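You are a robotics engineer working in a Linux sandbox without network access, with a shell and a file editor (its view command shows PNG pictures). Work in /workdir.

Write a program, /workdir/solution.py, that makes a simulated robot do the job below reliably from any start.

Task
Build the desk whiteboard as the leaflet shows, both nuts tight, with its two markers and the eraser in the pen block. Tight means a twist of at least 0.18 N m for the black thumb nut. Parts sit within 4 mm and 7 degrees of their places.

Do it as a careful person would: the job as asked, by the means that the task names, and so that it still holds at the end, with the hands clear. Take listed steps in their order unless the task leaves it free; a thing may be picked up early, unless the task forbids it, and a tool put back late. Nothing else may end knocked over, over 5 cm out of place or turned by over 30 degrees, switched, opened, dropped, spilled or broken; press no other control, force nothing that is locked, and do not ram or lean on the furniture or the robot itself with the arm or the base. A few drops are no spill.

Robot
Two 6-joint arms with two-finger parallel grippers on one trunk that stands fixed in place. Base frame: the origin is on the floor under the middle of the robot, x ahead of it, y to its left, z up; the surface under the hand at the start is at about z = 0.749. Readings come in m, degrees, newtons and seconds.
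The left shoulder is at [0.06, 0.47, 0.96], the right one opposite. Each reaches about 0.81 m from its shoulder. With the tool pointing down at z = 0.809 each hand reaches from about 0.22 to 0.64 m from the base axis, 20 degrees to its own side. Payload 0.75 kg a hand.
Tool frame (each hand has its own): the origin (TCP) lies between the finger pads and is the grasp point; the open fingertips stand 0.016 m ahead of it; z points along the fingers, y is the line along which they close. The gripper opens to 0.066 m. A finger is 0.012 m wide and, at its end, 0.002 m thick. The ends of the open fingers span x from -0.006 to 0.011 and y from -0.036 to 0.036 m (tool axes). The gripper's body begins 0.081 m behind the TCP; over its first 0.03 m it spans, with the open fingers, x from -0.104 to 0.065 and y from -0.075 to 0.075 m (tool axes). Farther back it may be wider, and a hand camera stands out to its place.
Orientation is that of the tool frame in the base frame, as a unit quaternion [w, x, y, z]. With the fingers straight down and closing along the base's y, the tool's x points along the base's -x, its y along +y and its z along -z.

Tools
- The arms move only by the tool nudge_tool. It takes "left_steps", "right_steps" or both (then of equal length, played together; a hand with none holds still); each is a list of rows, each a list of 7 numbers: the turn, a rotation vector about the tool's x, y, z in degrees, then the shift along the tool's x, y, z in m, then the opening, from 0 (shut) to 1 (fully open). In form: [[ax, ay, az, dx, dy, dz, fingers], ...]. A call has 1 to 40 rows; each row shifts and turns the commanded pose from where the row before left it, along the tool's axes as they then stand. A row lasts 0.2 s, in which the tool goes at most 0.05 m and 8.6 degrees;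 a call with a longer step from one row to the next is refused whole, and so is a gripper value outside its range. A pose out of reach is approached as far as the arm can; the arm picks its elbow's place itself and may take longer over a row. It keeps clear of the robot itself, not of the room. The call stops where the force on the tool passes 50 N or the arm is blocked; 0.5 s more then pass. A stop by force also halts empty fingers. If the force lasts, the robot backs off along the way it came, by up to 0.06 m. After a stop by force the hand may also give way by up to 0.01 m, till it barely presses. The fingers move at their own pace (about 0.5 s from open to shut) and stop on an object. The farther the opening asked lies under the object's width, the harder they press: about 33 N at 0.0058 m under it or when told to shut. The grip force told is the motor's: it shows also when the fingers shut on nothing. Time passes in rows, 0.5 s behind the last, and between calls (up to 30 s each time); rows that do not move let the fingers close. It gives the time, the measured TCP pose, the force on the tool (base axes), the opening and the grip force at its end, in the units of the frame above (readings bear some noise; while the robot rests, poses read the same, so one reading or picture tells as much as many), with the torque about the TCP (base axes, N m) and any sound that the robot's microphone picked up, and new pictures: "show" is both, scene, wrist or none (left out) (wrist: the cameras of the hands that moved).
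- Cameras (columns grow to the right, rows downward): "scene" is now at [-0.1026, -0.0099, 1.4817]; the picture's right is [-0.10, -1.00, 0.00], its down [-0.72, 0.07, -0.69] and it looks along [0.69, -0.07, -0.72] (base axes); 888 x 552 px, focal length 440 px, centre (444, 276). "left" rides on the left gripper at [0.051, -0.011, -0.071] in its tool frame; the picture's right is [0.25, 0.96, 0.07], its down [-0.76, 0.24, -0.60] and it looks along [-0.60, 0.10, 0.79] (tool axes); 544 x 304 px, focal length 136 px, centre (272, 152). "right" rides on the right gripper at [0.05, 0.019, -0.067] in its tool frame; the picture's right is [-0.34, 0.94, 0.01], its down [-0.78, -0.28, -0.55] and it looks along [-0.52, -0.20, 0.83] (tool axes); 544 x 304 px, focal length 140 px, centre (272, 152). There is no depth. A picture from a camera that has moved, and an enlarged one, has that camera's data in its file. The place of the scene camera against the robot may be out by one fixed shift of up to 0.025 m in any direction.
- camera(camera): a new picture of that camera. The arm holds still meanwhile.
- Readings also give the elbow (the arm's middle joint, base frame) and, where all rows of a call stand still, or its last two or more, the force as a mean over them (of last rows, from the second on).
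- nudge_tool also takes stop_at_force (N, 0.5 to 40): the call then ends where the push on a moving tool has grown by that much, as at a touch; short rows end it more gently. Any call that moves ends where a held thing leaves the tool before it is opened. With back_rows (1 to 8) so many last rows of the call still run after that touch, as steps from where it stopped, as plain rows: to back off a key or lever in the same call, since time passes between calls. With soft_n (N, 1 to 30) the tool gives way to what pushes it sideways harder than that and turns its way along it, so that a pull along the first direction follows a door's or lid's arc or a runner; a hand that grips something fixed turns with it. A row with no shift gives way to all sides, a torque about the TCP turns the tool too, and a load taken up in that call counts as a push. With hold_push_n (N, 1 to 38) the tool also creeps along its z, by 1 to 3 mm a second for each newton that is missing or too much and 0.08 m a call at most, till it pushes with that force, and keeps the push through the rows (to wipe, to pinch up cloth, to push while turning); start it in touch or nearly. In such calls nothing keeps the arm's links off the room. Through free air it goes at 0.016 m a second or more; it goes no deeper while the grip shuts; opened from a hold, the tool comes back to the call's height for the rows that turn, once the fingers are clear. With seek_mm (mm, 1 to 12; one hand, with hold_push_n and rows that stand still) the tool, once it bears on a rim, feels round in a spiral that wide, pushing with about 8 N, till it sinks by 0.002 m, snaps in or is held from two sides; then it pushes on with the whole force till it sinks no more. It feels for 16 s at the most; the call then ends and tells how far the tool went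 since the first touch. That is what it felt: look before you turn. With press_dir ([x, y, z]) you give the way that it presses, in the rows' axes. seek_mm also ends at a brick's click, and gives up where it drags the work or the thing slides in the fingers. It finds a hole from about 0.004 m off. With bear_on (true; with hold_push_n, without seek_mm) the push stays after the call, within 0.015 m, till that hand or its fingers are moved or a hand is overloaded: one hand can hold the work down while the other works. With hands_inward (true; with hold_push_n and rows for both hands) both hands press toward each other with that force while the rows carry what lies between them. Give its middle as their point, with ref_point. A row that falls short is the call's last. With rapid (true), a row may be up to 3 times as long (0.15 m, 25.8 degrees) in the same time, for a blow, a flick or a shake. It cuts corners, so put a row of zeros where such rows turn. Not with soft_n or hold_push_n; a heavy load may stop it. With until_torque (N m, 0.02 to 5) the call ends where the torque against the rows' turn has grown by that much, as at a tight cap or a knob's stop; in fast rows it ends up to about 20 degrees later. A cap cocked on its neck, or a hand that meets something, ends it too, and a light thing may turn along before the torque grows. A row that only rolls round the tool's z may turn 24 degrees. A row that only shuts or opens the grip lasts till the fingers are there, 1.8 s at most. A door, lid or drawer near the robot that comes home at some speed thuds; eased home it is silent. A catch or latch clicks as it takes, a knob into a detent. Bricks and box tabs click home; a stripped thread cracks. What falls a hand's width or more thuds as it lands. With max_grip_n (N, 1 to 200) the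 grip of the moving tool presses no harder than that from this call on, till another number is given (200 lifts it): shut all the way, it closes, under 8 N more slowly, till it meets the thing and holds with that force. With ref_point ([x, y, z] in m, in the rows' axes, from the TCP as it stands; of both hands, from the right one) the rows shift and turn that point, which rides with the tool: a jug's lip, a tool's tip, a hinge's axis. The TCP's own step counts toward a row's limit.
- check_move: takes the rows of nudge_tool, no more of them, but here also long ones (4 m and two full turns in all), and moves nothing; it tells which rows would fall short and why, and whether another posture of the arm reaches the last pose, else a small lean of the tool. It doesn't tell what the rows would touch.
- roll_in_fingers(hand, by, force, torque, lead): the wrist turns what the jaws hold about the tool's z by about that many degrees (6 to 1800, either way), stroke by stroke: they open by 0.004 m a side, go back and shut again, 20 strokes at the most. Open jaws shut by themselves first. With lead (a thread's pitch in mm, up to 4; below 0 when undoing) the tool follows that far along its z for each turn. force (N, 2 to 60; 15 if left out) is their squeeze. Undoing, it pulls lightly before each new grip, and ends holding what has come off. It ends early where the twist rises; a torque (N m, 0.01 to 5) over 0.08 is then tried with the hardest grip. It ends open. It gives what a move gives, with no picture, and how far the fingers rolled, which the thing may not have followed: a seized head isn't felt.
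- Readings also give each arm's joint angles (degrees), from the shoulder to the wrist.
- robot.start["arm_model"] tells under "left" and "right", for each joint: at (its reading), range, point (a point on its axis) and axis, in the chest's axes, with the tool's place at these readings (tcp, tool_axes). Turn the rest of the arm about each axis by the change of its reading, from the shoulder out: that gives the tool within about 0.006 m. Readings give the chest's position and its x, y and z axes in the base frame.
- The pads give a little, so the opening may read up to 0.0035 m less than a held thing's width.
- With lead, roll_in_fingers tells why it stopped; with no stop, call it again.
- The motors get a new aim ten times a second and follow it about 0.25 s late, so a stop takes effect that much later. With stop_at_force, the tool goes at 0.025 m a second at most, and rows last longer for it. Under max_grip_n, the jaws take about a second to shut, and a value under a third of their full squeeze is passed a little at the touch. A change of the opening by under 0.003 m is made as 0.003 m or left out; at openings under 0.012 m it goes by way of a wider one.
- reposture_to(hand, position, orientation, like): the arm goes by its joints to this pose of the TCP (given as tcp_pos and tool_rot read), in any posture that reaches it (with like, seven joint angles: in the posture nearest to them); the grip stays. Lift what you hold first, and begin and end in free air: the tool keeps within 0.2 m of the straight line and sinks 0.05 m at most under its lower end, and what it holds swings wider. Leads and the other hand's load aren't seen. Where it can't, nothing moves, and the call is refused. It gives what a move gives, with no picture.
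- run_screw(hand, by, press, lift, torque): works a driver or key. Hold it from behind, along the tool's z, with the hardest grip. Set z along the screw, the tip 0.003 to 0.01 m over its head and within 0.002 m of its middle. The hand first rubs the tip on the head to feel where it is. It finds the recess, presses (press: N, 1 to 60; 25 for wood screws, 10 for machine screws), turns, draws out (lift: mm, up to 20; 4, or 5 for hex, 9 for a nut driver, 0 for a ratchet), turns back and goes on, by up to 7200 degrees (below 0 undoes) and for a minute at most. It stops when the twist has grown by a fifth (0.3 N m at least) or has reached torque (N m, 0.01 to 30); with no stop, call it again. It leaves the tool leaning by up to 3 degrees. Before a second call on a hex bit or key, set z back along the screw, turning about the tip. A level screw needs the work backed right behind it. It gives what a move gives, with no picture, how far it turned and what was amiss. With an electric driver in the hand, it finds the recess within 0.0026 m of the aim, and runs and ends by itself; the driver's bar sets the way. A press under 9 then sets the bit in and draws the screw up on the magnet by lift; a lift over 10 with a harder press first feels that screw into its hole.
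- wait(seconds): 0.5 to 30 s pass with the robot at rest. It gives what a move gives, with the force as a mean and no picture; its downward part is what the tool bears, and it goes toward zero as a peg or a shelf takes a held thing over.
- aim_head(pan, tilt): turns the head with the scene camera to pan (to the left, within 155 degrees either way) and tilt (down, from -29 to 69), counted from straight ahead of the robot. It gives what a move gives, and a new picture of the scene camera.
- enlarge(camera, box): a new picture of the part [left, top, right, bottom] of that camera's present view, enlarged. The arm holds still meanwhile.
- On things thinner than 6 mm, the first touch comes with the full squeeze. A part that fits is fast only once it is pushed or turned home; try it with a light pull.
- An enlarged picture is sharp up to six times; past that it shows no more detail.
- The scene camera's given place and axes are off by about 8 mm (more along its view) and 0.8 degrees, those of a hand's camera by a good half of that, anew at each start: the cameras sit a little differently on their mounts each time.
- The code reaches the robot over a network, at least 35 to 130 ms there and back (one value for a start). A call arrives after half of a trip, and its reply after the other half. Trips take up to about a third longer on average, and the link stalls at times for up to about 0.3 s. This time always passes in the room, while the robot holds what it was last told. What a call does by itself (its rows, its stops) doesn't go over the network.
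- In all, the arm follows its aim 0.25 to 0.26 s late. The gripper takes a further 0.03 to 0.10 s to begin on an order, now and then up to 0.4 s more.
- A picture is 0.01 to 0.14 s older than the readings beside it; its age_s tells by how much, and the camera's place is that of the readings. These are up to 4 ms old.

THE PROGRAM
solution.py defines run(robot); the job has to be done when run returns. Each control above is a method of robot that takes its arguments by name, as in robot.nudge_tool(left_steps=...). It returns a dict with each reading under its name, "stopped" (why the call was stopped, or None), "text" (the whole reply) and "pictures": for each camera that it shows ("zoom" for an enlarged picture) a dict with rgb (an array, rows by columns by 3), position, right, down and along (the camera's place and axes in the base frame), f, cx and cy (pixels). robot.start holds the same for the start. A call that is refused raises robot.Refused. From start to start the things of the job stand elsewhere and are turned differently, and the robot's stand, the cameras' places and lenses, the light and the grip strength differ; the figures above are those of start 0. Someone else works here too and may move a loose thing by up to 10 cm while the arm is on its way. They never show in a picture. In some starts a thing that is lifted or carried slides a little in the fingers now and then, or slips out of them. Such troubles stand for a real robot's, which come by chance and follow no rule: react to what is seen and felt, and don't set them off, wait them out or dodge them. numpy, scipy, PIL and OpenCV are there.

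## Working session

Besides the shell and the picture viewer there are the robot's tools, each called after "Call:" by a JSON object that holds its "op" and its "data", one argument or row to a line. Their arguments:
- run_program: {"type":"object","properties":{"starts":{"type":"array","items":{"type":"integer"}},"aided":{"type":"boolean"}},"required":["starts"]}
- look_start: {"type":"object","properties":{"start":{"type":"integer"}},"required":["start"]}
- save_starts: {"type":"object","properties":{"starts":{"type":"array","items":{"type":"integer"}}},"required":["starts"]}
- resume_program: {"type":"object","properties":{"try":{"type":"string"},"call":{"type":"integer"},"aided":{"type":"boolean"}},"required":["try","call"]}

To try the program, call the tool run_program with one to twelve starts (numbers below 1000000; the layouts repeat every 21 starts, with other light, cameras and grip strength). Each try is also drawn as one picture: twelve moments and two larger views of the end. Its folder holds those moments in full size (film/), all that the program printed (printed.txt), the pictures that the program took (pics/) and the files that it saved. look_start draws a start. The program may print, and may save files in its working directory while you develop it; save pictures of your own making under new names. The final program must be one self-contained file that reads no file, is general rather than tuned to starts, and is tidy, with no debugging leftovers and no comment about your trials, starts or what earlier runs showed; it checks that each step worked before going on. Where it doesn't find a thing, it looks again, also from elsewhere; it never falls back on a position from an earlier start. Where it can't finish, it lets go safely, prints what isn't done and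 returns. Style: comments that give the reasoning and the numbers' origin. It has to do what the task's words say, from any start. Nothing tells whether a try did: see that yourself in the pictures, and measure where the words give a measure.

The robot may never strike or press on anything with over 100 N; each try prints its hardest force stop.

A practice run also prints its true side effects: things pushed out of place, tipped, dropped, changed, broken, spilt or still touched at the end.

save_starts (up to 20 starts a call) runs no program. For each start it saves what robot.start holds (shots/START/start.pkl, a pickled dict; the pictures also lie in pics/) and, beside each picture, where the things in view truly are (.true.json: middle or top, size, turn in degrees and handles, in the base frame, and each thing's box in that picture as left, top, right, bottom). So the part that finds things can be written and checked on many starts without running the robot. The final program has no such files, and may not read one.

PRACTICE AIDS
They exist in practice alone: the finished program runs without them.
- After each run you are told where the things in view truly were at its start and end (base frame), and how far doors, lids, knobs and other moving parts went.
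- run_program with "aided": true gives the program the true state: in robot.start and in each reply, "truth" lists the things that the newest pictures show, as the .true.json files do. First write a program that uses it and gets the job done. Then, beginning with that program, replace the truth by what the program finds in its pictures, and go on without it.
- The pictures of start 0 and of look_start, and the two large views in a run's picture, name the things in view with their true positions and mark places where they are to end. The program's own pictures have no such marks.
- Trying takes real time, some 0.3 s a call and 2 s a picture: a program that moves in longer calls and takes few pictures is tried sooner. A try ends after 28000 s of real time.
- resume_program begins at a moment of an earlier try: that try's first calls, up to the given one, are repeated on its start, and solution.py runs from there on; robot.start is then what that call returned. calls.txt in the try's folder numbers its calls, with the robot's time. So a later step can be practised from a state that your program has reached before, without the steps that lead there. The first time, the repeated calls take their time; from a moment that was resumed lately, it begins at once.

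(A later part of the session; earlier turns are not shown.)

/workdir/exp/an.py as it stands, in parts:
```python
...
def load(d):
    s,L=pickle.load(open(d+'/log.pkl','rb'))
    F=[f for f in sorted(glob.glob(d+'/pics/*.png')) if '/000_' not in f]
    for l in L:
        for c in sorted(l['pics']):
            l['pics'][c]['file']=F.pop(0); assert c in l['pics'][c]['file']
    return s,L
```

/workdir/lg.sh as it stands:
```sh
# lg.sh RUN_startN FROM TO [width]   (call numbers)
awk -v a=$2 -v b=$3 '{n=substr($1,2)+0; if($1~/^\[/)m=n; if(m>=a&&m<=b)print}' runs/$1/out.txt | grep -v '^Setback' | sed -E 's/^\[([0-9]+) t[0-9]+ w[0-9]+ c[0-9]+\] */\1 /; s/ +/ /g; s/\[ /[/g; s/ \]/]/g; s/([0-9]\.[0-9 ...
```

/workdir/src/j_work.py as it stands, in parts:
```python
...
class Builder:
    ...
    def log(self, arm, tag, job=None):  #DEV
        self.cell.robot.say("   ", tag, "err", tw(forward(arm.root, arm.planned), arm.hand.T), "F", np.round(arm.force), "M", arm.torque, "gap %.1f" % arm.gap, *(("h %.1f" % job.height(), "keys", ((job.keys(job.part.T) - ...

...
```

View /workdir/runs/031_start101/film.png

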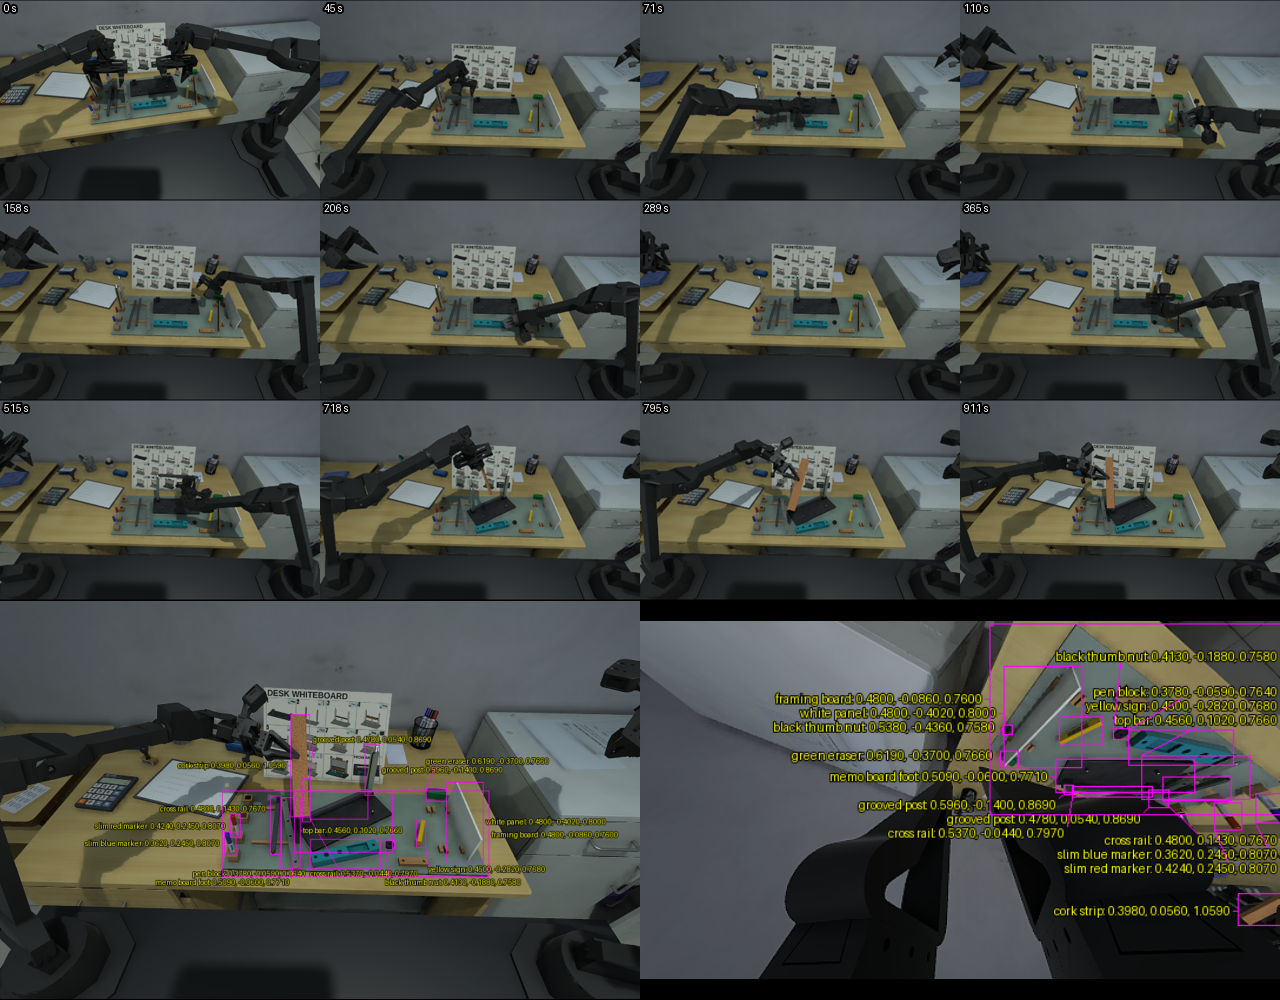

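```bash
cd /workdir && cat src/f_cell.py src/i_jobs.py
```

```text
# ----------------------------------------------------------------------------
# The cell: arms, cameras and parts in one model. All that rests on the desk,
# and the scene camera too, is placed against the framing board (its frame is
# that of the foot at its place); the calibration says where that is for the arms.
# ----------------------------------------------------------------------------
class Calibration:
    """Board pose, scale and each arm's errors, from where the cameras saw themselves against the board."""

    # Per arm: the joints' zeros, the camera on its bracket and the shoulder's place.
    ARM = np.r_[np.array([1.2, 0.5, 0.4, 3, 1.5, 3]) * DEG, [4] * 3, [0.4 * DEG] * 3, [1.5] * 3]
    # Board place, yaw and scale come first; the task gives the desk's height to 1 cm.
    DOUBT = np.r_[300, 300, 10, 0.5, 0.05, ARM, ARM]
    UNMODELLED = spread(0.45, 0.13)

    def __init__(self, cell):
        self.cell, self.sights = cell, []
        self.told_eye = cell.eye.T
        self.begin = np.r_[cell.board.T[:2, 3], 749 + BOARD, heading(cell.board.T), 0.97, np.zeros(30)]
        self.x = self.begin.copy()
        self.solve()

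    def of_arm(self, x, arm):
        part = x[5:20] if arm.side > 0 else x[20:]
        return part[:6], twisted(arm.mount, part[6:12]), shifted(arm.nominal, part[12:])

    def misses(self, x, sights):
        def in_room(T):
            return pose(x[:3], rz(x[3])) @ poses(T[..., :3, 3] * x[4], T[..., :3, :3])

        out = np.zeros((len(sights) + 1, 6))
        out[-1] = twist_between(in_room(self.unscaled(self.cell.eye.T)), self.told_eye)
        for arm in self.cell.arms:
            own = [k for k, sight in enumerate(sights) if sight[0] is arm]
            if own:
                zero, mount, base = self.of_arm(x, arm)
                seen = in_room(np.array([sights[k][2] for k in own])) @ inverse(mount)
                out[own] = twist_between(seen, forward(base, np.array([sights[k][1] for k in own]) + zero))
        return out

    def slopes(self, sights):
        here = self.misses(self.x, sights)
        steps = 1e-4 * self.DOUBT
        return here, np.stack([self.misses(self.x + step, sights) - here for step in np.diag(steps)], -1) / steps

    def unscaled(self, T):
        local = inverse(self.cell.board.T) @ T
        return pose(local[:3, 3] / self.cell.scale, local[:3, :3])

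    def sight(self, arm, cov):
        return arm, arm.read, self.unscaled(arm.camera.T), np.linalg.inv(cov + self.UNMODELLED)

    def solve(self):
        # The scene camera's told place: 8 mm and 0.8 degrees off, and shifted by up to 25 mm.
        weights = np.array([s[3] for s in self.sights] + [np.linalg.inv(spread(15, 0.8))])
        for n in range(7):
            miss, J = self.slopes(self.sights)
            # A picture that was matched wrongly must not count: weigh down what stays far off.
            size = np.einsum("ni,nij,nj->n", miss, weights, miss)
            W = weights / (1 + size / (20 * 10 ** max(0, 4 - n)))[:, None, None]
            self.cov = np.linalg.inv(np.einsum("nia,nib->ab", J, W @ J) + np.diag(self.DOUBT ** -2.0))
            self.x -= self.cov @ (np.einsum("nia,nij,nj->a", J, W, miss) + (self.x - self.begin) / self.DOUBT ** 2)
        self.cell.board.T = pose(self.x[:3], rz(self.x[3]))
        self.cell.rescale(self.x[4])
        for arm in self.cell.arms:
            arm.zero, arm.camera.local, arm.base = self.of_arm(self.x.copy(), arm)
            arm.root = arm.base
            arm.place_hand()

    def carry(self, shift):
        """The board has been pushed: against it, all that the cameras saw before has moved by this."""
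        change = self.unscaled(shift @ self.cell.board.T)
        self.sights = [(arm, q, change @ T, weight) for arm, q, T, weight in self.sights]
        self.solve()

    def doubt(self, arm):
        """Covariance of that hand's pose against the board."""
        J = self.slopes([self.sight(arm, 0)])[1][0]
        return J @ self.cov @ J.T + self.UNMODELLED


def sliding(mm, degrees):
    return spread([mm, mm, 0.02], [0.01, 0.01, degrees])


def leaning_down(most, count):
    """Random attitudes of a tool that points down to within so many degrees."""
    turns = RANDOM.uniform(-math.pi, math.pi, (2, count))
    return about(2, turns[0]) @ about(1, RANDOM.uniform(180 - most, 180, count) * DEG) @ about(2, turns[1])


def put_back(places):
    for body, local in places.items():
        body.local = local


def block_of(hulls):
    shape = Shape()
    shape.boxes = np.column_stack([hulls, np.zeros(len(hulls))])
    return shape.done()


class Cell:
    LINK_SHAPES = [block_of(hulls) for hulls in ARM_HULLS]
    DECK = Body("deck", block_of(TRUNK[:3]))

    def __init__(self, robot):
        self.robot, self.scale = robot, 0.97
        self.arms = [Arm(robot, "left"), Arm(robot, "right")]
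        self.board = Part("framing board", board_shape, self.scale)
        self.foot = Part("foot", foot_shape, self.scale, self.board)
        data = robot.start["pictures"]["scene"]
        self.eye = Camera("scene", data, camera_pose(data), self.board)
        self.parts, self.calibration = [], None

    def other(self, arm):
        return self.arms[arm is self.arms[0]]

    def things(self):
        return [self.foot, self.board] + [p for p in self.parts if p.found]

    def resting(self):
        return [b for b in self.things() if self.board in b.chain()]

    def landmarks(self):
        return [b for b in self.resting() if not b.sways]

    def rescale(self, scale):
        for body in self.parts + [self.eye]:
            if self.board in body.chain():
                body.local = pose(body.local[:3, 3] * scale / self.scale, body.local[:3, :3])
        for body in self.parts + [self.foot, self.board]:
            body.shape = made(body.recipe, scale)
        self.scale = scale

    def spot(self, x, y, z):
        return apply(self.board.T, self.scale * np.stack([x, y, z], -1))

    # Seeing.

    def occluders(self):
        robot = []
        for arm in self.arms:
            *frames, tool = links(arm.root, arm.q)
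            robot += [Body("link", shape, T, margin=4) for shape, T in zip(self.LINK_SHAPES, frames)]
            camera = np.r_[apply(arm.camera.local, -14 * EZ), 12, 12, 12]
            robot.append(Body("hand", block_of(np.vstack([fingers(arm.gap), PALM[:3], camera])), None, arm.hand, 0.5))
        return self.things() + robot + [self.DECK]

    def snap(self, camera, points=None, most=6.0, border=12):
        """A picture, enlarged at most so many times, that just takes in these points."""
        lens = camera.lens
        if points is not None:
            uv = np.clip(lens.project(np.reshape(points, (-1, 3)))[0], 0, lens.size)
            zoom = min(most, (lens.size / (np.ptp(uv, axis=0) + 2 * border)).min())
            if zoom > 1.15:
                half = lens.size / zoom / 2
                middle = np.clip((uv.min(0) + uv.max(0)) / 2, half, lens.size - half)
                reply = self.robot.enlarge(camera=camera.name, box=np.r_[middle - half, middle + half].tolist())
                return Picture(reply["pictures"]["zoom"], camera)
        return Picture(self.robot.camera(camera=camera.name)["pictures"][camera.name], camera)

    def read_arms(self):
        """Read both arms anew; tells how far a hand has moved since its last reading."""
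        before, reply = [arm.hand.T for arm in self.arms], self.robot.wait(seconds=0.5)
        for arm in self.arms:
            arm.note(reply)
        return max(norm((T - arm.hand.T)[:3, 3]) for T, arm in zip(before, self.arms))

    def still_pictures(self, views):
        # A joint that sticks may give way by millimetres seconds later; the pictures then don't belong together.
        for _ in range(3):
            pictures = [self.snap(*view) for view in views]
            if self.read_arms() < 0.5:
                break
            self.robot.say("    crept")  #DEV
        return pictures

    def sight(self, arm):
        """Find the hand against the things on the desk, and let the calibration learn from it."""
        doubt = 2 * self.calibration.doubt(arm) + spread(1, 0.3)
        pictures, things, others = [self.snap(arm.camera)], self.landmarks(), self.occluders()
        fit = Fit(pictures, things, others, {arm.hand: doubt}, tries=60 if doubt[0, 0] > 30 else 12, spacing=6)
        if fit.support()[1] > 60:
            points = np.vstack([p.points for p in fit.probes])
            nearest = np.argsort(np.linalg.norm(points - arm.camera.T[:3, 3], axis=1))[:len(points) // 2]
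            pictures.append(self.snap(arm.camera, np.median(points[nearest], axis=0), 1.8))
            fit = Fit(pictures, things, others, {arm.hand: spread(2, 0.5)}, tries=4, spacing=7)
            good = fit.support()[0] > 0.52
            self.robot.fitlog("sight", fit, pictures, str(twist_between(forward(arm.root, arm.q), arm.hand.T) * [1, 1, 1, 57, 57, 57]))  #DEV
            if good:
                self.calibration.sights.append(self.calibration.sight(arm, 4 * fit.cov))
                self.calibration.solve()
                return True
        arm.place_hand()
        return False

    def follow_foot(self, picture=None):
        """The foot only lies on the board, and a few newtons slide it."""
        picture = picture or self.snap(self.eye, around(corners(self.foot), 10))
        before = self.foot.T  #DEV
        fit = Fit([picture], [self.foot], self.occluders(), {self.foot: sliding(3, 1.2)}, spacing=6)
        self.robot.say("    foot", tw(before, self.foot.T)[[0, 1, 5]], tw(self.board.T, self.foot.T)[[0, 1, 5]], "%.2f %d" % fit.support())  #DEV

    def follow_board(self, picture):
        """The board is heavier, but loose as well. The scene camera stays put, so it tells of a shift."""
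        before, others = self.eye.T, self.occluders()
        still = Fit([picture], [self.board], others, {}, tries=1, spacing=6)
        moved = Fit([picture], [self.board], others, {self.eye: doubt_about(self.eye, self.board.T, sliding(8, 1.5))}, spacing=6)
        if moved.support()[0] > still.support()[0] + 0.06:
            self.robot.say("  BOARD MOVED", tw(self.eye.T @ inverse(before) @ self.board.T, self.board.T), still.support(), moved.support())  #DEV
            self.calibration.carry(self.eye.T @ inverse(before))
        else:
            self.eye.T = before

    def survey(self, priors, views, mishap=None):
        """Measure the bodies in priors in new pictures, and the hands that see or hold them as well.

        mishap ({body: covariance}) is a rare, bigger move; it is believed where it fits clearly better."""
        pictures, others = self.still_pictures(views), self.occluders()
        involved = {node for body in [*priors, *(p.camera for p in pictures)] for node in body.chain()}
        arms = [arm for arm in self.arms if arm.hand in involved]
        seen = [*priors, *(b for b in self.landmarks() if b not in priors)]
        priors = {**priors, **{arm.hand: arm.doubt + arm.play() for arm in arms}}
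        before = {node: node.local for node in priors}
        fit = Fit(pictures, seen, others, priors, tries=10, spacing=7)
        if mishap:
            usual = {node: node.local for node in priors}
            put_back(before)
            rare = Fit(pictures, seen, others, {**priors, **mishap}, tries=24, spacing=7)
            body = list(mishap)[0]; self.robot.say("    usual %.2f %d rare %.2f %d" % (*fit.support(body), *rare.support(body)), "merit %.1f %.1f" % (fit.merit(), rare.merit()), tw(usual[body], body.local))  #DEV
            if rare.merit() > fit.merit() + 5:
                fit = rare
            else:
                put_back(usual)
        self.robot.fitlog("survey " + self.robot.tag, Fit(pictures, self.things(), others, {}, tries=1), pictures, " ".join("%s %.2f %d" % (b.name, *fit.support(b)) for b in priors if b.shape) + "".join(" trim" + str(tw(forward(a.base, a.q), a.hand.T)) for a in arms))  #DEV
        for arm in arms:
            arm.trim()
        return fit

    # Moving.

    def obstacles(self, arm=None, without=()):
        """All that stands in an arm's way; with arm None, the other arm is left out."""
        sets = [placed(np.eye(4), TRUNK)]
        if self.board.found:
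            sets += [boxes_of([b for b in self.resting() if b not in without]), placed(self.board.T, surroundings(self.scale))]
            sets += [placed(T, part.shape.hulls) for part in self.parts if part not in without for T in part.haunts]
        else:
            sets.append(placed(np.eye(4), spans((200, 1200, -1200, 1200, 0, 1000))))      # no part stands higher
        if arm:
            other = self.other(arm)
            sets.append(arm_boxes(other.root, other.q, other.gap, other.load if other.load not in without else None, 4))
        return joined(sets)

    def go(self, arm, goal, margin=28.0, pace=0.85):
        """Free travel to a posture. Close to its ends the way may be as narrow as they are."""
        if arm.lost_track:
            arm.reposture(arm.q)
        elif arm.lag() > 10:
            arm.lost_track = True
            raise Setback(f"the {arm.name} hand is caught on something")
        arm.root, arm.way_out = arm.base, None
        arm.place_hand()
        start, fixed = arm.planned, self.obstacles(arm)
        gap = arm.gap if arm.load else max(arm.gap, arm.opening)

        def room(q):
            return clearance(arm_boxes(arm.root, q, gap, arm.load), fixed, margin + 1)

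        ends = np.array([start, goal])
        narrow = np.minimum(room(ends) - 1.5, 0.4 * margin)
        least = min(0, slack(ends).min() - 1)

        def free(a, b):
            q = a + np.linspace(0, 1, int(np.abs(b - a) @ LEVER / 22) + 2)[:, None] * (b - a)
            away = np.linalg.norm((q[:, None] - ends) * LEVER, axis=2)
            need = np.minimum(margin, (narrow + 0.15 * away).min(1))
            return (slack(q).min() >= least and (room(q[::4]) >= need[::4]).all() and (room(q) >= need).all()
                    and own_room(q, arm.load).min() > 0)

        def exits(q):
            T = forward(arm.root, q)
            return [backward(arm.root, up(back(T, a), b), np.sign(q[4])) for a, b in ((50, 0), (0, 70), (50, 90), (30, 200))]

        while not (corners := route(start, goal, free, exits)):
            margin, narrow = 0.65 * margin, np.minimum(narrow, 0.26 * margin)
            if margin < 10:
                raise Setback(f"the {arm.name} arm has no free way")
        arm.bias = arm.bias * math.exp(-norm((goal - start) * LEVER) / 400)
        arm.travel(corners, pace * (0.7 if arm.load else 1))
        arm.way_out = forward(arm.root, goal)
        if self.calibration:
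            arm.doubt = 3 * self.calibration.doubt(arm) + spread(0.5, 0.1)

    def park(self, arm):
        # Out to its side, where it hides nothing from the scene camera and leaves the desk to the other arm.
        q = np.array([12 * arm.side, -20, 100, 0, 75, 0]) * DEG
        if arm.flip < 0:
            q[3:5] = math.copysign(150 * DEG, arm.planned[3]), -q[4]
        q[5] = np.clip(arm.planned[5], -2.5, 2.5)
        if norm((q - arm.planned) * LEVER) > 60:
            self.go(arm, q)

    def viewpoints(self, arm, targets, distances, margin, count=400):
        """Random postures from which the hand's camera looks down on one of the targets."""
        target = np.reshape(targets, (-1, 3))[RANDOM.integers(np.size(targets) // 3, size=count)]
        R = leaning_down(85, count)
        # The fingers fill the bottom of the picture, so the target is put a little over its middle.
        sight = R @ arm.mount[:3, :3] @ unit(np.array([0, -0.3, 1]))
        T = poses(target - RANDOM.uniform(*distances, (count, 1)) * sight - R @ arm.mount[:3, 3], R)
        q = np.vstack([backward(arm.base, T[sight[:, 2] < -0.6], flip) for flip in SIDES])
        q = q[ease(q) > 5]
        q = q[own_room(q) > 5]
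        return q[clearance(arm_boxes(arm.base, q, OPEN, arm.load), self.obstacles(arm), margin + 1) > margin]

    def tour(self, arm):
        """Look at the board from postures that differ widely, till the arm's errors are known."""
        targets = [self.spot(x, arm.side * y, 0) for x in (-110, -50, 10) for y in (-20, 80, 180, 260)]
        been, good = [], sum(sight[0] is arm for sight in self.calibration.sights)
        for _ in range(18):
            margin = 35 + 45 / (1 + good) ** 2
            q = self.viewpoints(arm, targets, (170, 280), margin, 900)
            way = np.abs(q - arm.planned).max(1) + 0.5 * (q[:, 4] * arm.flip < 0)
            news = np.linalg.norm((q[:, None] - np.array(been)) * [2, 2, 1.5, 0.8, 1, 0.6], axis=2).min(1) if been else 0
            been.append(q[np.argmax(np.minimum(news, 2.2) - 0.5 * way)])
            self.go(arm, been[-1], margin - 5)
            good += self.sight(arm)
            if good >= 10:
                return self.park(arm)
        raise Setback(f"the {arm.name} hand's camera does not make out the board")


POST_PLAY = spread(0.2, [0.6, 0.6, 1])      # a post leans in its socket, by up to 3 mm at its top


class Job:
    """How one part is built in. Sizes are nominal; seat(h) is the part's pose h mm over its place."""

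    DEPTH = 0.0        # how far it goes in
    THREAD = 0.0       # and how much farther it is screwed down
    SLIDES = (0,)      # how far it may slide by itself, where no hand fits any more
    GENTLE = 20.0      # a slide that is this long costs 1 in the choice of the grip
    PITCHES = (0,)     # by how many degrees the hand may tip up about the part, once its mates guide it
    LIFT = 30.0        # how far it is raised straight when it is taken up
    LEAD_IN = (1.0, 1.0)     # how near, along the foot's x and y, its keys have to come
    WIGGLE = (1, 1, 0)       # how it may be shaken along the foot's axes when it hangs
    PRESS = 8.0        # the command goes this far past the seat; the arm gives about 0.7 N for each mm
    KEYS = [(0, 0, 0)]       # the spots of the part that meet their mates first

    def __init__(self, cell, part, mates, place):
        self.cell, self.part, self.mates, self.place = cell, part, mates, place
        self.depth, self.lift = cell.scale * self.DEPTH, self.LIFT

    def seat(self, height):
        return self.mates[0].T @ pose(self.cell.scale * self.place[:3, 3] + height * EZ, self.place[:3, :3])

    def endings(self):
        return [(low, pitch * DEG, (low / self.GENTLE) ** 2 + pitch / 25) for low in self.SLIDES for pitch in self.PITCHES]

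    def guide(self, height, low, pitch):
        """The frame that the grip follows on the way in. The hand tips up over the last 60 mm."""
        return self.seat(height) @ pose(R=ry(pitch * np.clip(1 - (height - low) / 60, 0, 1)))

    def entry(self, end, side):
        """The way down to a height on which the part meets its mates: pairs of height and side step."""
        return [(height, np.eye(4)) for height in np.linspace(self.depth + 3, end, 7)]

    def bearer(self):
        return self.mates[0]

    def keys(self, T):
        return apply(T, self.cell.scale * np.array(self.KEYS, float))

    def height(self):
        """How high the part's highest key is over its seat."""
        return (self.keys(self.part.T) - self.keys(self.seat(0)))[:, 2].max()

    def sideways(self, step=np.eye(4)):
        """How far its keys are off their way in, as a share of what the lead-ins take."""
        miss = (self.keys(self.part.T) - self.keys(self.seat(self.height()) @ step)) @ self.cell.foot.T[:3, :2]
        return np.linalg.norm(miss / self.LEAD_IN, axis=1).max()

    def loose_mates(self):
        """The parts that take this one, with how far they may have moved since they were last measured."""
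        return {m: POST_PLAY if m.recipe is post_shape else spread([1 + m.sways] * 2 + [0.3], 0.3)
                for m in self.mates if m in self.cell.parts}


class RestJob(Job):
    """A part is set down on the framing board, to be taken up again."""

    PRESS, LEAD_IN, SLIDES, GENTLE = 2.5, (4.0, 4.0), (0, 4, 8), 2.5


class PostJob(Job):
    DEPTH, LIFT = SOCKET_TOP - PLATE, 45.0


class SlatJob(Job):
    """Rails, cork and panel run down the grooves of both posts."""

    # Let go more than 30 mm up, a slat see-saws on the lower finger till its ends leave the grooves.
    SLIDES, PITCHES, KEYS = (0, 8, 16, 24), (0, 15, 25, 35), [(0, side * SPAN / 2, 0) for side in SIDES]
    WIGGLE = (1, 0.2, 0)       # lengthwise an end would jump its groove, which is 6 deep
    STEPS_ASIDE = (-1.6, 2.2)  # lengthwise there is 0.8 mm of play and no lead-in, so each end aims at mid-groove

    def __init__(self, cell, part, mates, place):
        super().__init__(cell, part, mates, place)
        self.depth = cell.scale * (self.DEPTH or POST_TOP - place[2, 3])

    def seat(self, height):
        z = self.cell.scale * (self.place[2, 3] - PLATE) + height
        left, right = (apply(post.T, z * EZ) for post in self.mates)
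        across = left - right
        return pose((left + right) / 2, rz(math.atan2(-across[0], across[1])))

    def bearer(self):
        return self.cell.foot

    def splay(self):
        """How much farther apart the posts are at their tops than at their feet."""
        left, right = (apply(post.T, self.cell.scale * POST_BODY * EZ) for post in self.mates)
        return norm(left - right) - 2 * self.cell.scale * POST_Y

    def entry(self, end, side):
        # The end on one side goes in first. It then takes its post along as far as the other end needs.
        first, second = self.STEPS_ASIDE + np.array(SIDES) * self.splay() / 2
        stations = np.array([(10, first, 3.2), (-2.5, first, 3.2), (-2.5, first, 3.2), (-2.5, second, 3.2),
                             (end - self.depth, second, 2), (end - self.depth, 0, 0)])
        rows = np.array([np.interp(range(17), (0, 4, 6, 9, 13, 16), column) for column in stations.T]).T
        return [(self.depth + z, pose(side * y * EY, rx(-side * roll * DEG))) for z, y, roll in rows]


class PanelJob(SlatJob):
    SLIDES, PITCHES = range(0, 57, 8), (0,)


class BarJob(SlatJob):
    DEPTH, SLIDES, PITCHES, KEYS = POST_LENGTH - POST_BODY, (0, 14), (0,), [(0, side * STUD_Y, 0) for side in SIDES]
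    WIGGLE, STEPS_ASIDE = Job.WIGGLE, (0, 0)

    def entry(self, end, side):
        # Each hole has 1.5 mm of play, so both ends go on at once if the studs are the right way apart.
        return super().entry(end, side) if abs(self.splay()) > 2 else Job.entry(self, end, side)


class SignJob(Job):
    DEPTH, KEYS = PEG, [(0, side * 30, 0) for side in SIDES]


class NutJob(Job):
    """A nut slides half way down its stud; there the thread begins."""

    THREAD = 5.0
    DEPTH, PRESS = POST_LENGTH - POST_BODY - BAR - THREAD, 3.0

    def loose_mates(self):
        # The stud itself is small and shiny, but the bar goes where it goes.
        post, bar = self.mates
        holes = apply(bar.T, self.cell.scale * np.array([(0, side * STUD_Y, BAR) for side in SIDES]))
        bar.T = shifted(bar.T, min(self.seat(-self.THREAD)[:3, 3] - holes, key=norm))
        bar.attach(post)
        return {post: POST_PLAY, bar: doubt_about(bar, self.seat(0), spread(0.4, [0.5, 0.5, 1]))}


class BlockJob(Job):
    DEPTH, KEYS = PIN_TOP - PLATE, [(0, side * PIN_Y, 0) for side in SIDES]


class MarkerJob(Job):
    DEPTH, LIFT = 24.0, 42.0


class EraserJob(Job):
    DEPTH, KEYS = 12.0, [(0, side * 29, 0) for side in SIDES]


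# The leaflet, step by step: the part, how it goes in, the steps whose parts take it (none: the foot), its place on them.
STEPS = {
    "left post": ("post", PostJob, [], pose((FRAME_X, POST_Y, PLATE))),
    "right post": ("post", PostJob, [], pose((FRAME_X, -POST_Y, PLATE), rz(math.pi))),
    "lower rail": ("rail", SlatJob, ["left post", "right post"], pose(SOCKET_TOP * EZ)),
    "cork": ("cork", SlatJob, ["left post", "right post"], pose((SOCKET_TOP + RAIL) * EZ)),
    "upper rail": ("rail", SlatJob, ["left post", "right post"], pose((SOCKET_TOP + RAIL + CORK) * EZ)),
    "panel": ("panel", PanelJob, ["left post", "right post"], pose((SOCKET_TOP + 2 * RAIL + CORK) * EZ)),
    "bar": ("bar", BarJob, ["left post", "right post"], pose(POST_TOP * EZ)),
    "sign": ("sign", SignJob, ["bar"], pose((BAR - PEG) * EZ)),
    "left nut": ("nut", NutJob, ["left post", "bar"], pose((0, STUD_Y - POST_Y, POST_BODY + BAR + NutJob.THREAD))),
    "right nut": ("nut", NutJob, ["right post", "bar"], pose((0, STUD_Y - POST_Y, POST_BODY + BAR + NutJob.THREAD))),
    "block": ("block", BlockJob, [], pose((PIN_X, 0, PLATE))),
    "eraser": ("eraser", EraserJob, ["block"], pose((0, POCKET_Y, BLOCK - EraserJob.DEPTH))),
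    "blue marker": ("blue marker", MarkerJob, ["block"], pose((0, HOLE_YS[0], BLOCK - MarkerJob.DEPTH))),
    "red marker": ("red marker", MarkerJob, ["block"], pose((0, HOLE_YS[1], BLOCK - MarkerJob.DEPTH))),
}
```

```bash
cd /workdir && sed -n '62,84p;108,226p' src/h_plan.py
```

```text
def rate(arm, ways, gaps, fixed, flips=SIDES, least=1.5):
    """Cost (inf: no good) and first posture of each way, which is a few tool poses along one movement."""
    shape, ways = ways.shape[:-3], ways.reshape((-1,) + ways.shape[-3:])
    gaps = np.broadcast_to(gaps, shape).ravel()
    best, first = np.full(len(ways), np.inf), np.zeros((len(ways), 6))
    for flip in flips:
        q = backward(arm.base, ways, flip)
        spare, room = ease(q).min(1), np.full(len(q), least + 12.0)
        swing = np.abs(np.diff(q, axis=1)).max((1, 2))
        left = np.flatnonzero((spare > 2) & (swing < 50 * DEG))
        for k in range(q.shape[1])[::-1]:
            boxes = arm_boxes(arm.base, q[left, k], gaps[left])
            extra = 0 if k else 4        # free travel ends at the first pose, some millimetres off
            room[left] = np.minimum(room[left], clearance(boxes, fixed, least + 12 + extra) - extra)
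            left = left[room[left] > least]
        left = left[np.minimum(own_room(q[left, 0]), own_room(q[left, -1])) > 3]
        stretch = np.maximum(38 - q[left, :, 2].min(1) / DEG, 0) / 3
        cost = stretch + 12 / spare[left] + 5 / (room[left] - least + 1) + swing[left] + 0.3 * (flip < 0)
        better = cost < best[left]
        best[left[better]], first[left[better]] = cost[better], q[left[better], 0]
    return best.reshape(shape), first.reshape(shape + (6,))


        self.grips = grips = Grips(job.part)
        self.fixed = cell.obstacles(without=[job.part])
        self.own = placed(np.eye(4), job.part.shape.hulls)
        self.cost = np.where(clearance(hand_boxes(grips.T[0], grips.width + ROOMY), self.own) > 5, grips.cost, np.inf)
        self.building = {arm: self.cost + self.rate_building(arm, grips.T, grips.width)[0].min(0) for arm in cell.arms}

    def stand_off(self, T, width):
        """Where the hand waits before these grips: far enough back for the errors of free travel."""
        by = np.full(T.shape[:-2] + (1,), 42.0)
        for _ in range(4):
            by += 15 * (clearance(hand_boxes(back(T, by), width + ROOMY), self.own) < 12).reshape(by.shape)
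        return back(T, by)

    def rate_building(self, arm, T, width):
        """Cost, first posture and the best of the job's ways to end (height over the seat, pitch)."""
        job, shape = self.job, T.shape[:-2]
        best, first, end = np.full(shape, np.inf), np.zeros(shape + (6,)), np.zeros(shape + (2,))
        away = inverse(T[0]) @ self.stand_off(T[0], width)
        for low, pitch, dislike in job.endings():
            way = [job.guide(h, low, pitch) @ T for h in np.linspace(job.depth + HOVER, low, 3 + int(job.depth / 50))]
            way = np.stack(way[:-1] + [way[-1] @ away, back(way[-1], 20), way[-1]], -3)
            cost, q = rate(arm, way, np.minimum(width + SNUG, OPEN), self.fixed)
            better = cost + dislike < best
            best[better], first[better], end[better] = cost[better] + dislike, q[better], (low, pitch)
        return best, first, end

    def takings(self):
        """The ways to take the part up, the cheapest first."""
        grips, found = self.grips, []
        square, away = self.part.T @ grips.T, inverse(grips.T[0]) @ self.stand_off(grips.T[0], grips.width)
        pads = (square @ pose(PAD))[..., :3, 3]
        for roomy, tilt, yaw, dislike in APPROACHES:
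            if found and min(taking.cost for taking in found) < dislike + 3:
                break
            T = square @ turned_about(np.eye(4), PAD, rx(tilt * DEG))
            T = poses(pads - pads @ rz(-yaw * DEG), np.broadcast_to(rz(yaw * DEG), T[..., :3, :3].shape)) @ T
            cosine = np.minimum((T[..., :3, 1] * square[..., :3, 1]).sum(-1), 1)
            span = (grips.width + 14 * np.sqrt(1 - cosine ** 2)) / cosine      # a fingertip is 14 mm wide
            way, opening = np.stack([T @ away, up(T, self.job.lift), back(T, 15), T], -3), np.minimum(span + roomy, OPEN)
            extra = self.cost + np.where(span < OPEN - 5, dislike, np.inf)
            for failed in self.part.bad_grips:
                extra += 4 * (np.abs((T - failed) * [50, 50, 50, 1]).max((-1, -2)) < 20)
            for arm in self.cell.arms:
                cost, q = rate(arm, way, opening, self.fixed)
                cost += extra
                found += [Taking(cost[k], arm, q[k], inverse(self.part.T) @ T[k], grips.T[k], grips.width[k[1]], span[k],
                                 opening[k], self.building[arm][k[1]])
                          for k in zip(cost.argmin(0), itertools.count()) if cost[k] < np.inf]
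        return sorted(found, key=lambda taking: taking.cost)

    def outlook(self, holder=None):
        """What the whole job will roughly cost, or the rest of it from the grip of that arm."""
        changed = min(cost.min() for cost in self.building.values()) + (8 if self.part.recipe is not nut_shape else np.inf)
        if holder:
            return min(changed, self.rate_building(holder, self.grips.turns @ inverse(self.part.local), holder.gap)[0].min())
        return min((taking.cost + min(taking.building, changed) for taking in self.takings()), default=np.inf)

    def meeting(self, giver, held, width, worth):
        """The best hand-over from these grips: (cost, which of them, taker's grip, width, both postures)."""
        taker = self.cell.other(giver)
        good = np.flatnonzero(self.grips.deep & (worth < worth.min() + 5))
        turn, grip = (k.ravel() for k in np.meshgrid(range(len(self.grips.turns)), good))
        T, widths = self.grips.T[turn, grip], self.grips.width[grip]
        leaving = joined([hand_boxes(back(held, by), width + ROOMY) for by in (0, 25, 50)])
        apart = np.minimum(*(clearance(hand_boxes(back(T, by), widths + ROOMY), leaving, 40) for by in (0, 35)))
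        order = np.argsort(np.where(apart > HANDS_APART, worth[grip] + 40 / np.maximum(apart, 1), np.inf))
        for k in order[:min(6, (apart > HANDS_APART).sum())]:
            found = self.meeting_place(giver, taker, (held, T[k]), (width + ROOMY, widths[k] + ROOMY))
            if found:
                return 4 + worth[grip[k]] + 40 / apart[k] + 0.3 * found[0], T[k], widths[k], found[1:]
        return np.inf, None, None, None

    def meeting_place(self, giver, taker, grips, gaps, count=1200):
        # High over the desk, between the arms, in any attitude.
        R = Rotation.random(count, RANDOM).as_matrix()
        middle = RANDOM.uniform((360, -80, 1030), (470, 80, 1150), (count, 3))
        H = poses(middle - R @ (grips[0] + grips[1])[:3, 3] / 2, R)
        # A long part is measured best when it lies across the scene camera's view.
        along = H[:, :3, np.argmax(self.part.shape.high - self.part.shape.low)]
        cost, postures = 4 * (along * unit(middle - self.cell.eye.T[:3, 3])).sum(1) ** 2, []
        for arm, G, gap in zip((giver, taker), grips, gaps):
            way = [H @ G, H @ self.stand_off(G, gap - ROOMY)]
            own, q = rate(arm, np.stack(way if arm is giver else way[::-1], -3), gap, self.fixed, least=25)
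            # Turning the forearm over takes time, and a hand that points up hides nothing but strains nothing either.
            cost, postures = cost + own + 0.3 * np.abs(q[:, 3]) + 0.1 * np.abs(q[:, 5]), postures + [q]
            keep = np.isfinite(cost)
            H, cost, postures = H[keep], cost[keep], [q[keep] for q in postures]
        for k in np.argsort(cost)[:8]:
            a, b = (arm_boxes(arm.base, q[k], gap) for arm, q, gap in zip((giver, taker), postures, gaps))
            if clearance(a, b)[0] > HANDS_APART and clearance(placed(H[k], self.part.shape.hulls), self.fixed)[0] > 25:
                return cost[k], postures[0][k], postures[1][k]
        return None

    def onward(self, arm, held, width, patient):
        """A hand-over that leads on from a grip; if patient, also by way of a grip that is then handed back."""
        found = self.meeting(arm, held, width, self.building[self.cell.other(arm)])
        worth = self.cost + RANDOM.uniform(0, 2, len(self.cost))
        for _ in range(12 if patient and found[0] == np.inf else 0):
            cost, *between = self.meeting(arm, held, width, worth)
            if cost < np.inf:
                cost += self.onward(self.cell.other(arm), *between[:2], False)[0]
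            if cost < found[0]:
                found = (cost, *between)
            worth = self.cost + RANDOM.uniform(0, 4, len(self.cost))
        return found

    def first_grip(self):
        """The least cost of getting the part to its place, and the taking that leads there."""
        takings = self.takings()
        options = [(np.inf, None)] + [(taking.cost + taking.building, taking) for taking in takings]
        direct = min(option[0] for option in options)  #DEV
        for patient in (False, True) if self.part.recipe is not nut_shape else ():
            least = 6.5 + min(b.min() for b in self.building.values()) + 7 * patient
            for taking in takings[:4 if patient else 30]:
                if taking.cost + least < min(option[0] for option in options):
                    options.append((taking.cost + self.onward(taking.arm, taking.square, taking.width, patient)[0], taking))
        cost, taking = min(options, key=lambda option: option[0])
        self.cell.robot.say("  plan", self.part.name, "direct %.1f take %.1f" % (direct, takings[0].cost if takings else np.inf), "build", np.array([b.min() for b in self.building.values()]), "best %.1f" % cost, *((taking.arm.name, apply(taking.grip, PAD), "z", taking.grip[:3, 2], "y", taking.grip[:3, 1], "span %.0f" % taking.span) if taking else ()))  #DEV
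        return cost, taking
```

```bash
cd /workdir && sh lg.sh 031_start101 335 404 165 | grep -v "usual\|arrive\|fit survey\|crept"; echo; sh lg.sh 031_start90 245 311 165 | grep -v "usual\|arrive\|fit survey\|crept"; sed -n 484,491p runs/031_start101/calls.txt | cut -c1-200
```

```text
335 slid [0.1 0.4 0.6 -0.5 0.1 -0.4] least 0.77
335 build right 2.5 end [8. 0.4] [49. 36. 92. -118. 58. -135.]
343 slid [-0.6 -0.0 1.0 0.3 -0.3 0.1] least 0.65
343 mates [0. 0. 0. 0. -0.1 0.2] [0.1 -0.0 0.5 0.0 -0.0 0.4]
344 near err [0.4 -0.7 0.0 -0.0 0.0 -0.1] F [2. 0. 4.] gap 12.2 h 183.0 keys [0.9 -2.4 -12.3 0.1 -2.1 0.]
349 slid [0.0 0.0 -0.0 0.0 0.0 0.0] least 0.77
349 mates [0. 0. 0. -0.0 -0.0 -0.0] [0. 0. 0. -0.0 -0.1 0.2]
351 entry err [-0.7 0.2 0.6 0.1 -0.0 -0.0] F [1. 4. 3.] gap 12.2 h 176.4 keys [-0.4 -1.4 -11.7 -0.7 -1.0 0.]
352 to 150 err [-0.0 0.5 3.3 1.1 -0.4 0.] F [2. 2. 1.] gap 12.2 h 156.2 keys [0.0 0.6 0. 0.0 0.6 -4.3]
353 wiggle err [0.9 -0.4 3.1 1.0 -0.1 -0.0] F [0. -1. 2.] gap 12.2 h 155.8 keys [1.1 -0.3 0. 0.8 -0.3 -4.1]
354 wiggle err [1. 0.2 2.0 1.4 -0.1 -0.0] F [7. 8. -0.] gap 12.2 h 155.6 keys [1.2 0.2 0. 0.9 0.3 -5.3]
355 wiggle err [0.6 -1.0 3.0 1.0 -0.3 -0.2] F [9. 9. 0.] gap 12.2 h 155.6 keys [1.3 -0.9 0. 0.3 -0.9 -3.8]
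358 foot [-0.0 -0.0 0.1] [0.1 0.0 0.1] 0.7 283
363 slid [0.2 0. -0.3 0.2 0.2 0.6] least 0.64
363 mates [0. -0. 0. 0. -0. 0.0] [0. 0. 0. 0.0 0.1 -0.0]
364 near err [-0.8 -0.4 -1.4 -0.0 0.0 -0.] F [-6. -8. 4.] gap 12.2 h 181.2 keys [-0.8 0.9 0. -0.8 1.2 -11.9]
369 slid [0.5 0.1 -0.2 -0.0 0.2 0.0] least 0.59
369 mates [0. 0. 0. 0.0 0. 0.] [0. 0. 0. -0.0 -0.0 -0.0]
371 entry err [0.2 -0.1 -0.9 -0.2 0.1 -0.1] F [1. -1. 3.] gap 12.2 h 174.2 keys [0.6 1.1 0. 0. 1.4 -11.2]
372 to 150 err [0.0 -1.3 -0.1 0.0 -0.0 -0.0] F [-8. -10. 4.] gap 12.2 h 149.8 keys [0.1 -1.3 0. 0.0 -1.3 -0.0]
377 slid [-0.7 -0.0 -0.1 0.2 -0.1 -0.2] least 0.67
377 mates [0. 0. 0. -0.0 -0.2 0.0] [0. 0. 0. -0. -0.0 -0.2]
377 inside? err [0.1 -1.2 -0.1 0.0 -0.0 -0.0] F [-8. -9. 2.] gap 12.2 h 150.3 keys [0.3 -1.2 -0.5 -0.5 -1.2 0.]
378 to 130 err [-0.1 -0.1 -0.3 -0.2 -0.0 0.0] F [-8. -8. 5.] gap 12.2 h 129.7 keys [-0.2 -0.1 -0.8 -0.1 -0.1 0.]
379 to 110 err [0.2 -0.8 0.1 -0.2 -0.0 -0.2] F [-6. -7. 5.] gap 12.2 h 110.3 keys [0.9 -0.9 -0.9 -0.0 -0.9 0.]
380 to 90 err [0.0 -0.1 -0.1 -0.1 0.2 -0.0] F [-8. -9. 6.] gap 12.2 h 89.7 keys [0.2 -0.1 -0.4 -0.0 -0.1 0.]
381 to 70 err [0.8 -0.1 0.1 -0.2 0.3 -0.1] F [-7. -8. 6.] gap 12.2 h 70.2 keys [1.0 -0.1 -1.0 0.6 -0.1 0.]
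382 to 50 err [1.4 0.3 5.0 0.6 -0.3 0.0] F [2. 3. -2.] gap 12.9 h 56.6 keys [1.5 0.4 0. 1.5 0.4 -2.4]
383 wiggle err [0.2 -0.7 0.5 -0.1 0.1 -0.0] F [-1. -1. 0.] gap 12.9 h 50.5 keys [0.2 -0.7 -0.5 0.2 -0.7 0.]
385 to 30 err [0.8 2.0 9.5 1.0 -0.7 -0.1] F [-4. -2. -0.] gap 14.1 h 42.3 keys [1.4 2.1 0. 0.8 2.2 -4.0]
386 wiggle err [0.2 -0.7 1.5 0.0 -0.0 0.2] F [-0. -1. 0.] gap 14.1 h 35.0 keys [-0.2 -0.6 0. 0.5 -0.6 -0.1]
388 to 10 err [0.5 1.8 12.1 1.0 -1.0 -0.4] F [-10. -7. 1.] gap 15.5 h 24.9 keys [1.9 1.9 0. 0.2 2.0 -4.0]
389 wiggle err [0.4 -0.4 2.5 0.5 -0.0 -0.0] F [-3. -4. 2.] gap 15.5 h 19.9 keys [0.5 -0.3 0. 0.3 -0.3 -2.0]
391 wiggle err [-0.7 -0.0 0.1 -0.0 0.0 0.1] F [3. 3. 1.] gap 15.5 h 10.1 keys [-1.1 -0.0 -0.3 -0.5 -0.0 0.]
393 to 8 err [-0.7 0.4 1.2 -0.0 -0.2 0.0] F [-8. -7. 1.] gap 15.5 h 9.3 keys [-0.7 0.4 -0.1 -0.6 0.4 0.]
395 splay 0.4
396 open err [-0.8 1.2 0.6 -0.1 0.1 0.1] F [-6. -5. -0.] gap 24.4
399 foot [1.7 0.2 0.4] [1.9 0.3 0.5] 0.7 490
403 evident 0.9 0.7 colour 1.00
403 seated [0.1 -1.2 -1.4 0.0 0.4 0.1] h -1.3 sup 0 least 1.00

245 at err [0.8 -0.3 -1.1 -0.1 0.2 0.0] F [-14. -9. -5.] gap 29.1
246 shut on 13.8 err [0.5 0.4 -0.2 0.0 0.0 0.0] F [-9. -6. 1.] gap 13.0
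248 open err [1.0 0.2 -0.3 0. -0.4 0.0] F [-2. 3. -0.] gap 27.6
253 slid [0.0 -0.1 0.0 -0.3 0.0 0.1] least 0.75
253 build right 4.9 end [24. 0.4] [51. 45. 70. -146. 30. -120.]
265 slid [0.4 0.2 -0.8 0.5 -0.2 0.2] least 0.69
265 mates [0. 0. 0. 0.0 -0.1 0.4] [0.1 0.0 0.2 0.4 0.6 0.0]
266 near err [-1.3 0.4 -5.5 -0.5 0.3 0.0] F [-4. -6. 3.] gap 13.0 h 185.7 keys [-1.5 -0.7 -14.9 -1.2 -0.2 0.0]
271 slid [-0.0 0.0 -0.1 0.0 -0. -0.0] least 0.59
271 mates [0. 0. 0. -0.0 -0.0 0.1] [0. 0. 0. 0.5 0.6 0.1]
276 entry err [1.0 1.2 1. 0.0 -0.0 -0.0] F [2. 1. 3.] gap 13.0 h 184.6 keys [1.4 0.1 -12.5 0.9 0.4 0.0]
277 to 157 err [-1.6 1.5 7.7 -0.9 -1.5 0.2] F [4. 5. 6.] gap 13.0 h 166.4 keys [-1.7 1.6 -4.4 -1.2 1.6 0.0]
278 wiggle err [-1.6 0.6 -2.0 -0.0 0.3 0.3] F [2. 3. 0.] gap 13.0 h 155.2 keys [-2.5 0.8 0.0 -1.2 0.8 -0.1]
283 slid [0.1 0.1 -0.2 0.3 -0.2 -0.2] least 0.77
283 mates [0. 0. 0. 0.0 -0.8 0.0] [0. 0. 0. -0.9 -0.6 -0.0]
283 inside? err [-1.7 0.7 -2.0 -0.0 0.2 0.3] F [5. 6. 0.] gap 13.0 h 155.2 keys [0.8 -1.1 -1.4 0.5 -1.1 0.0]
284 to 137 err [-0.5 -0.2 0.3 -0.0 0.1 0.1] F [-8. -11. 5.] gap 13.0 h 137.5 keys [-0.9 -0.1 0.0 -0.3 -0.1 -0.]
285 to 117 err [-0.8 -0.6 1.8 0.1 0.1 0.2] F [-9. -10. 5.] gap 13.0 h 119.6 keys [-1.6 -0.5 0.0 -0.6 -0.5 -0.6]
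286 to 97 err [0.0 0.0 1.5 -0. 0.0 0.1] F [-9. -10. 5.] gap 13.0 h 98.7 keys [-0.4 0.0 0.0 0.2 0.0 0.0]
287 to 77 err [-0.8 0.1 1.7 0.2 0.1 0.1] F [-4. -3. -0.] gap 13.5 h 79.7 keys [-1.3 0.2 0.0 -0.6 0.2 -1.1]
288 to 57 err [1.7 0.1 15.4 0.7 -1.1 -0.1] F [-0. 1. -0.] gap 13.8 h 74.7 keys [2.6 0.1 0.0 1.6 0.1 -2.6]
289 wiggle err [-0.9 -1.4 0.6 -0.2 -0.0 -0.0] F [8. 9. 0.] gap 13.8 h 67.6 keys [-0.9 -1.4 -1.0 -1.0 -1.4 0.0]
291 wiggle err [0.0 -0.4 2.0 0.0 -0.1 -0.1] F [8. 9. 0.] gap 14.6 h 59.4 keys [0.3 -0.4 0.0 -0.1 -0.4 -0.1]
293 to 37 err [-0.2 1.4 6.2 0.1 -0.6 0.0] F [-12. -11. 8.] gap 15.6 h 43.9 keys [-0.0 1.4 0.0 -0.0 1.4 -0.4]
294 wiggle err [0.2 -0.5 2.3 0.0 -0.2 -0.0] F [11. 10. 0.] gap 15.6 h 40.0 keys [0.3 -0.5 0. 0.1 -0.5 -0.1]
296 to 24 err [0.1 1.2 8.7 0.3 -1.0 0.1] F [-12. -10. 8.] gap 16.6 h 33.6 keys [0.1 1.2 0. 0.5 1.2 -1.0]
297 wiggle err [-0.4 -0.9 1.4 -0.2 -0.0 0.0] F [-0. -0. -1.] gap 16.6 h 28.4 keys [-0.6 -0.9 -0.8 -0.5 -0.9 0.]
299 wiggle err [-1.3 1.4 2.3 0.1 -0.0 0.2] F [11. 10. -1.] gap 16.9 h 26.7 keys [-1.8 1.6 0. -0.9 1.6 -0.5]
302 splay 2.6
303 open err [-1.0 0.5 1.7 0.2 0.0 0.1] F [10. 9. -9.] gap 26.0
306 foot [0.0 -0.4 -0.0] [0.2 -0.3 -0.0] 0.6 488
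310 evident 0.9 0.6 colour 1.00
310 seated [0.1 1.2 0.3 -0.0 0.4 -0.2] h 0.4 sup 0 least 1.00
484 685.1 s nudge_tool
485 687.6 s nudge_tool
486 688.7 s wait
487 689.8 s nudge_tool
488 690.7 s reposture_to
489 691.8 s nudge_tool
490 696.2 s nudge_tool
491 697.3 s wait
```

```bash
cd /workdir && cat > exp/calls.py <<'E'
# python3 exp/calls.py RUN_startN FROM TO
import pickle,sys,numpy as np
np.set_printoptions(precision=1,suppress=True,linewidth=200)
s,L=pickle.load(open('/workdir/runs/%s/log.pkl'%sys.argv[1],'rb'))
for l in L:
    r,a=l['r'],l['args']
    if int(sys.argv[2])<=l['n']<=int(sys.argv[3]) and l['name'] in('nudge_tool','reposture_to'):
        h=a.get('hand') or [k for k in a if 'steps' in k][0][:-6]
        print(l['n'],l['name'][:5],h[0],len(a.get(h+'_steps',[])),np.delete(r[h+'_joint angles'],2),np.array(r[h+'_tcp_pos'])*1e3,np.rint(r[h+'_ft_force']),r[h+'_ft_torque'],'%.1f'%(r[h+'_finger_gap']*1e3),r[h+'_grip_force'])
E
python3 exp/calls.py 031_start101 463 497 | sed 's/  */ /g'
```

```text
463 nudge l 7 [ 51.5 51. 63.8 -133. 34. -123.4] [575.4 -46.7 976.5] [-3. 4. 4.] [0.05, 0.26, -0.06] 31.8 31.0
469 nudge l 6 [ 51.4 51.6 64. -133.8 34.8 -122.5] [576.5 -44.8 969.9] [-0. 0. 4.] [0.03, 0.27, -0.1] 31.8 30.6
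470 nudge l 6 [ 51.3 51.4 64. -133.7 34.4 -122.3] [576.5 -45.1 971.8] [ 0. -1. 3.] [0.08, 0.17, -0.07] 31.8 31.1
471 nudge l 6 [ 51.5 51.4 63.9 -133.8 34.5 -122.4] [575.4 -46.3 972.8] [ 0. -0. 3.] [0.05, -0.08, -0.06] 31.8 31.5
472 nudge l 16 [ 51.3 52.6 64.2 -133.8 33.9 -124.2] [576.3 -45.3 954.1] [-8. 10. 2.] [-0.1, -0.12, 0.14] 31.8 31.2
478 nudge l 5 [ 51.3 54.5 64.2 -136.4 35.2 -121.5] [575.8 -45.9 936.8] [-5. 5. 4.] [0.07, 0.24, -0.05] 31.8 31.8
479 nudge l 17 [ 51.4 54.8 64.5 -136. 35.6 -121.8] [574.8 -44.7 931.1] [ 10. -12. 0.] [0.0, 0.26, -0.07] 31.8 31.1
480 nudge l 2 [ 51.4 54.8 64.5 -136. 35.6 -121.8] [574.8 -44.7 931.1] [ 10. -12. 0.] [-0.02, 0.2, -0.07] 31.8 31.6
481 nudge l 5 [ 51.2 57.1 63.8 -137.9 36.7 -119.5] [575.9 -44.9 913.2] [-8. 10. 5.] [0.0, 0.24, -0.08] 31.8 31.2
482 nudge l 5 [ 51.2 58.7 62.7 -135.5 35.3 -120.2] [577.4 -44.9 894.5] [-3. 3. 0.] [-0.03, -0.33, 0.08] 32.6 5.7
483 nudge l 5 [ 50.7 58.6 61.7 -127.6 28.2 -123.1] [578. -45.7 874.6] [-8. 9. 5.] [-0.04, -0.35, 0.11] 32.6 5.6
484 nudge l 5 [ 50.3 59.5 58.9 -114.3 21.1 -131.8] [577.7 -49.8 855.6] [-11. 9. 6.] [0.06, -0.21, 0.11] 32.2 4.3
485 nudge l 5 [ 49.5 60.3 56.6 -99.9 16.8 -143.2] [579. -49.9 843.4] [-4. 3. 1.] [0.05, -0.12, 0.06] 30.0 3.0
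487 nudge r 2 [-11.3 -19.9 99.9 -3.3 77.7 -43.7] [ 376.5 -544.5 1129.8] [ 0. 1. -0.] [-0.08, 0.23, -0.04] 19.6 0.2
488 repos l 0 [ 49.5 60.3 56.6 -101. 16.8 -142. ] [579.2 -50.7 843.9] [-7. 7. 6.] [-0.03, 0.01, 0.19] 30.0 2.7
489 nudge l 2 [ 49.5 60.4 56.4 -100.8 16.8 -142.2] [579.4 -51.1 843.9] [-10. 9. 8.] [0.08, -0.1, 0.06] 29.2 29.0
490 nudge l 32 [ 51.4 56.8 62.4 -119.3 25.1 -128.1] [569.9 -48.7 876.3] [ 1. 1. -1.] [0.02, 0.07, -0.01] 29.6 29.5
492 repos l 0 [ 51.2 56.8 62.5 -119.3 25.1 -127.7] [570.2 -48. 875.6] [ 8. -8. -10.] [0.09, 0.11, -0.06] 29.6 30.2
493 nudge l 2 [ 51.2 56.8 62.5 -119.1 25.1 -127.8] [570.5 -47.6 875.4] [ 9. -8. -8.] [0.21, 0.19, -0.13] 29.6 29.6
494 nudge l 8 [ 51.9 47.6 73.2 -120.4 26.8 -125.5] [550.7 -29.3 912.4] [ 15. -15. -8.] [-0.1, 0.29, -0.09] 29.2 29.2
495 nudge l 40 [ 54.4 28.6 69.9 -63.9 51.5 -18.3] [ 526.5 59.2 1063.9] [ 4. -4. -5.] [0.0, -0.12, -0.15] 4.4 31.1
496 nudge l 31 [ 52.7 25.8 53.3 -11.5 63.7 66.4] [ 451.5 15.2 1105.3] [-8. 7. -4.] [0.23, 0.08, 0.08] 4.4 30.9
```

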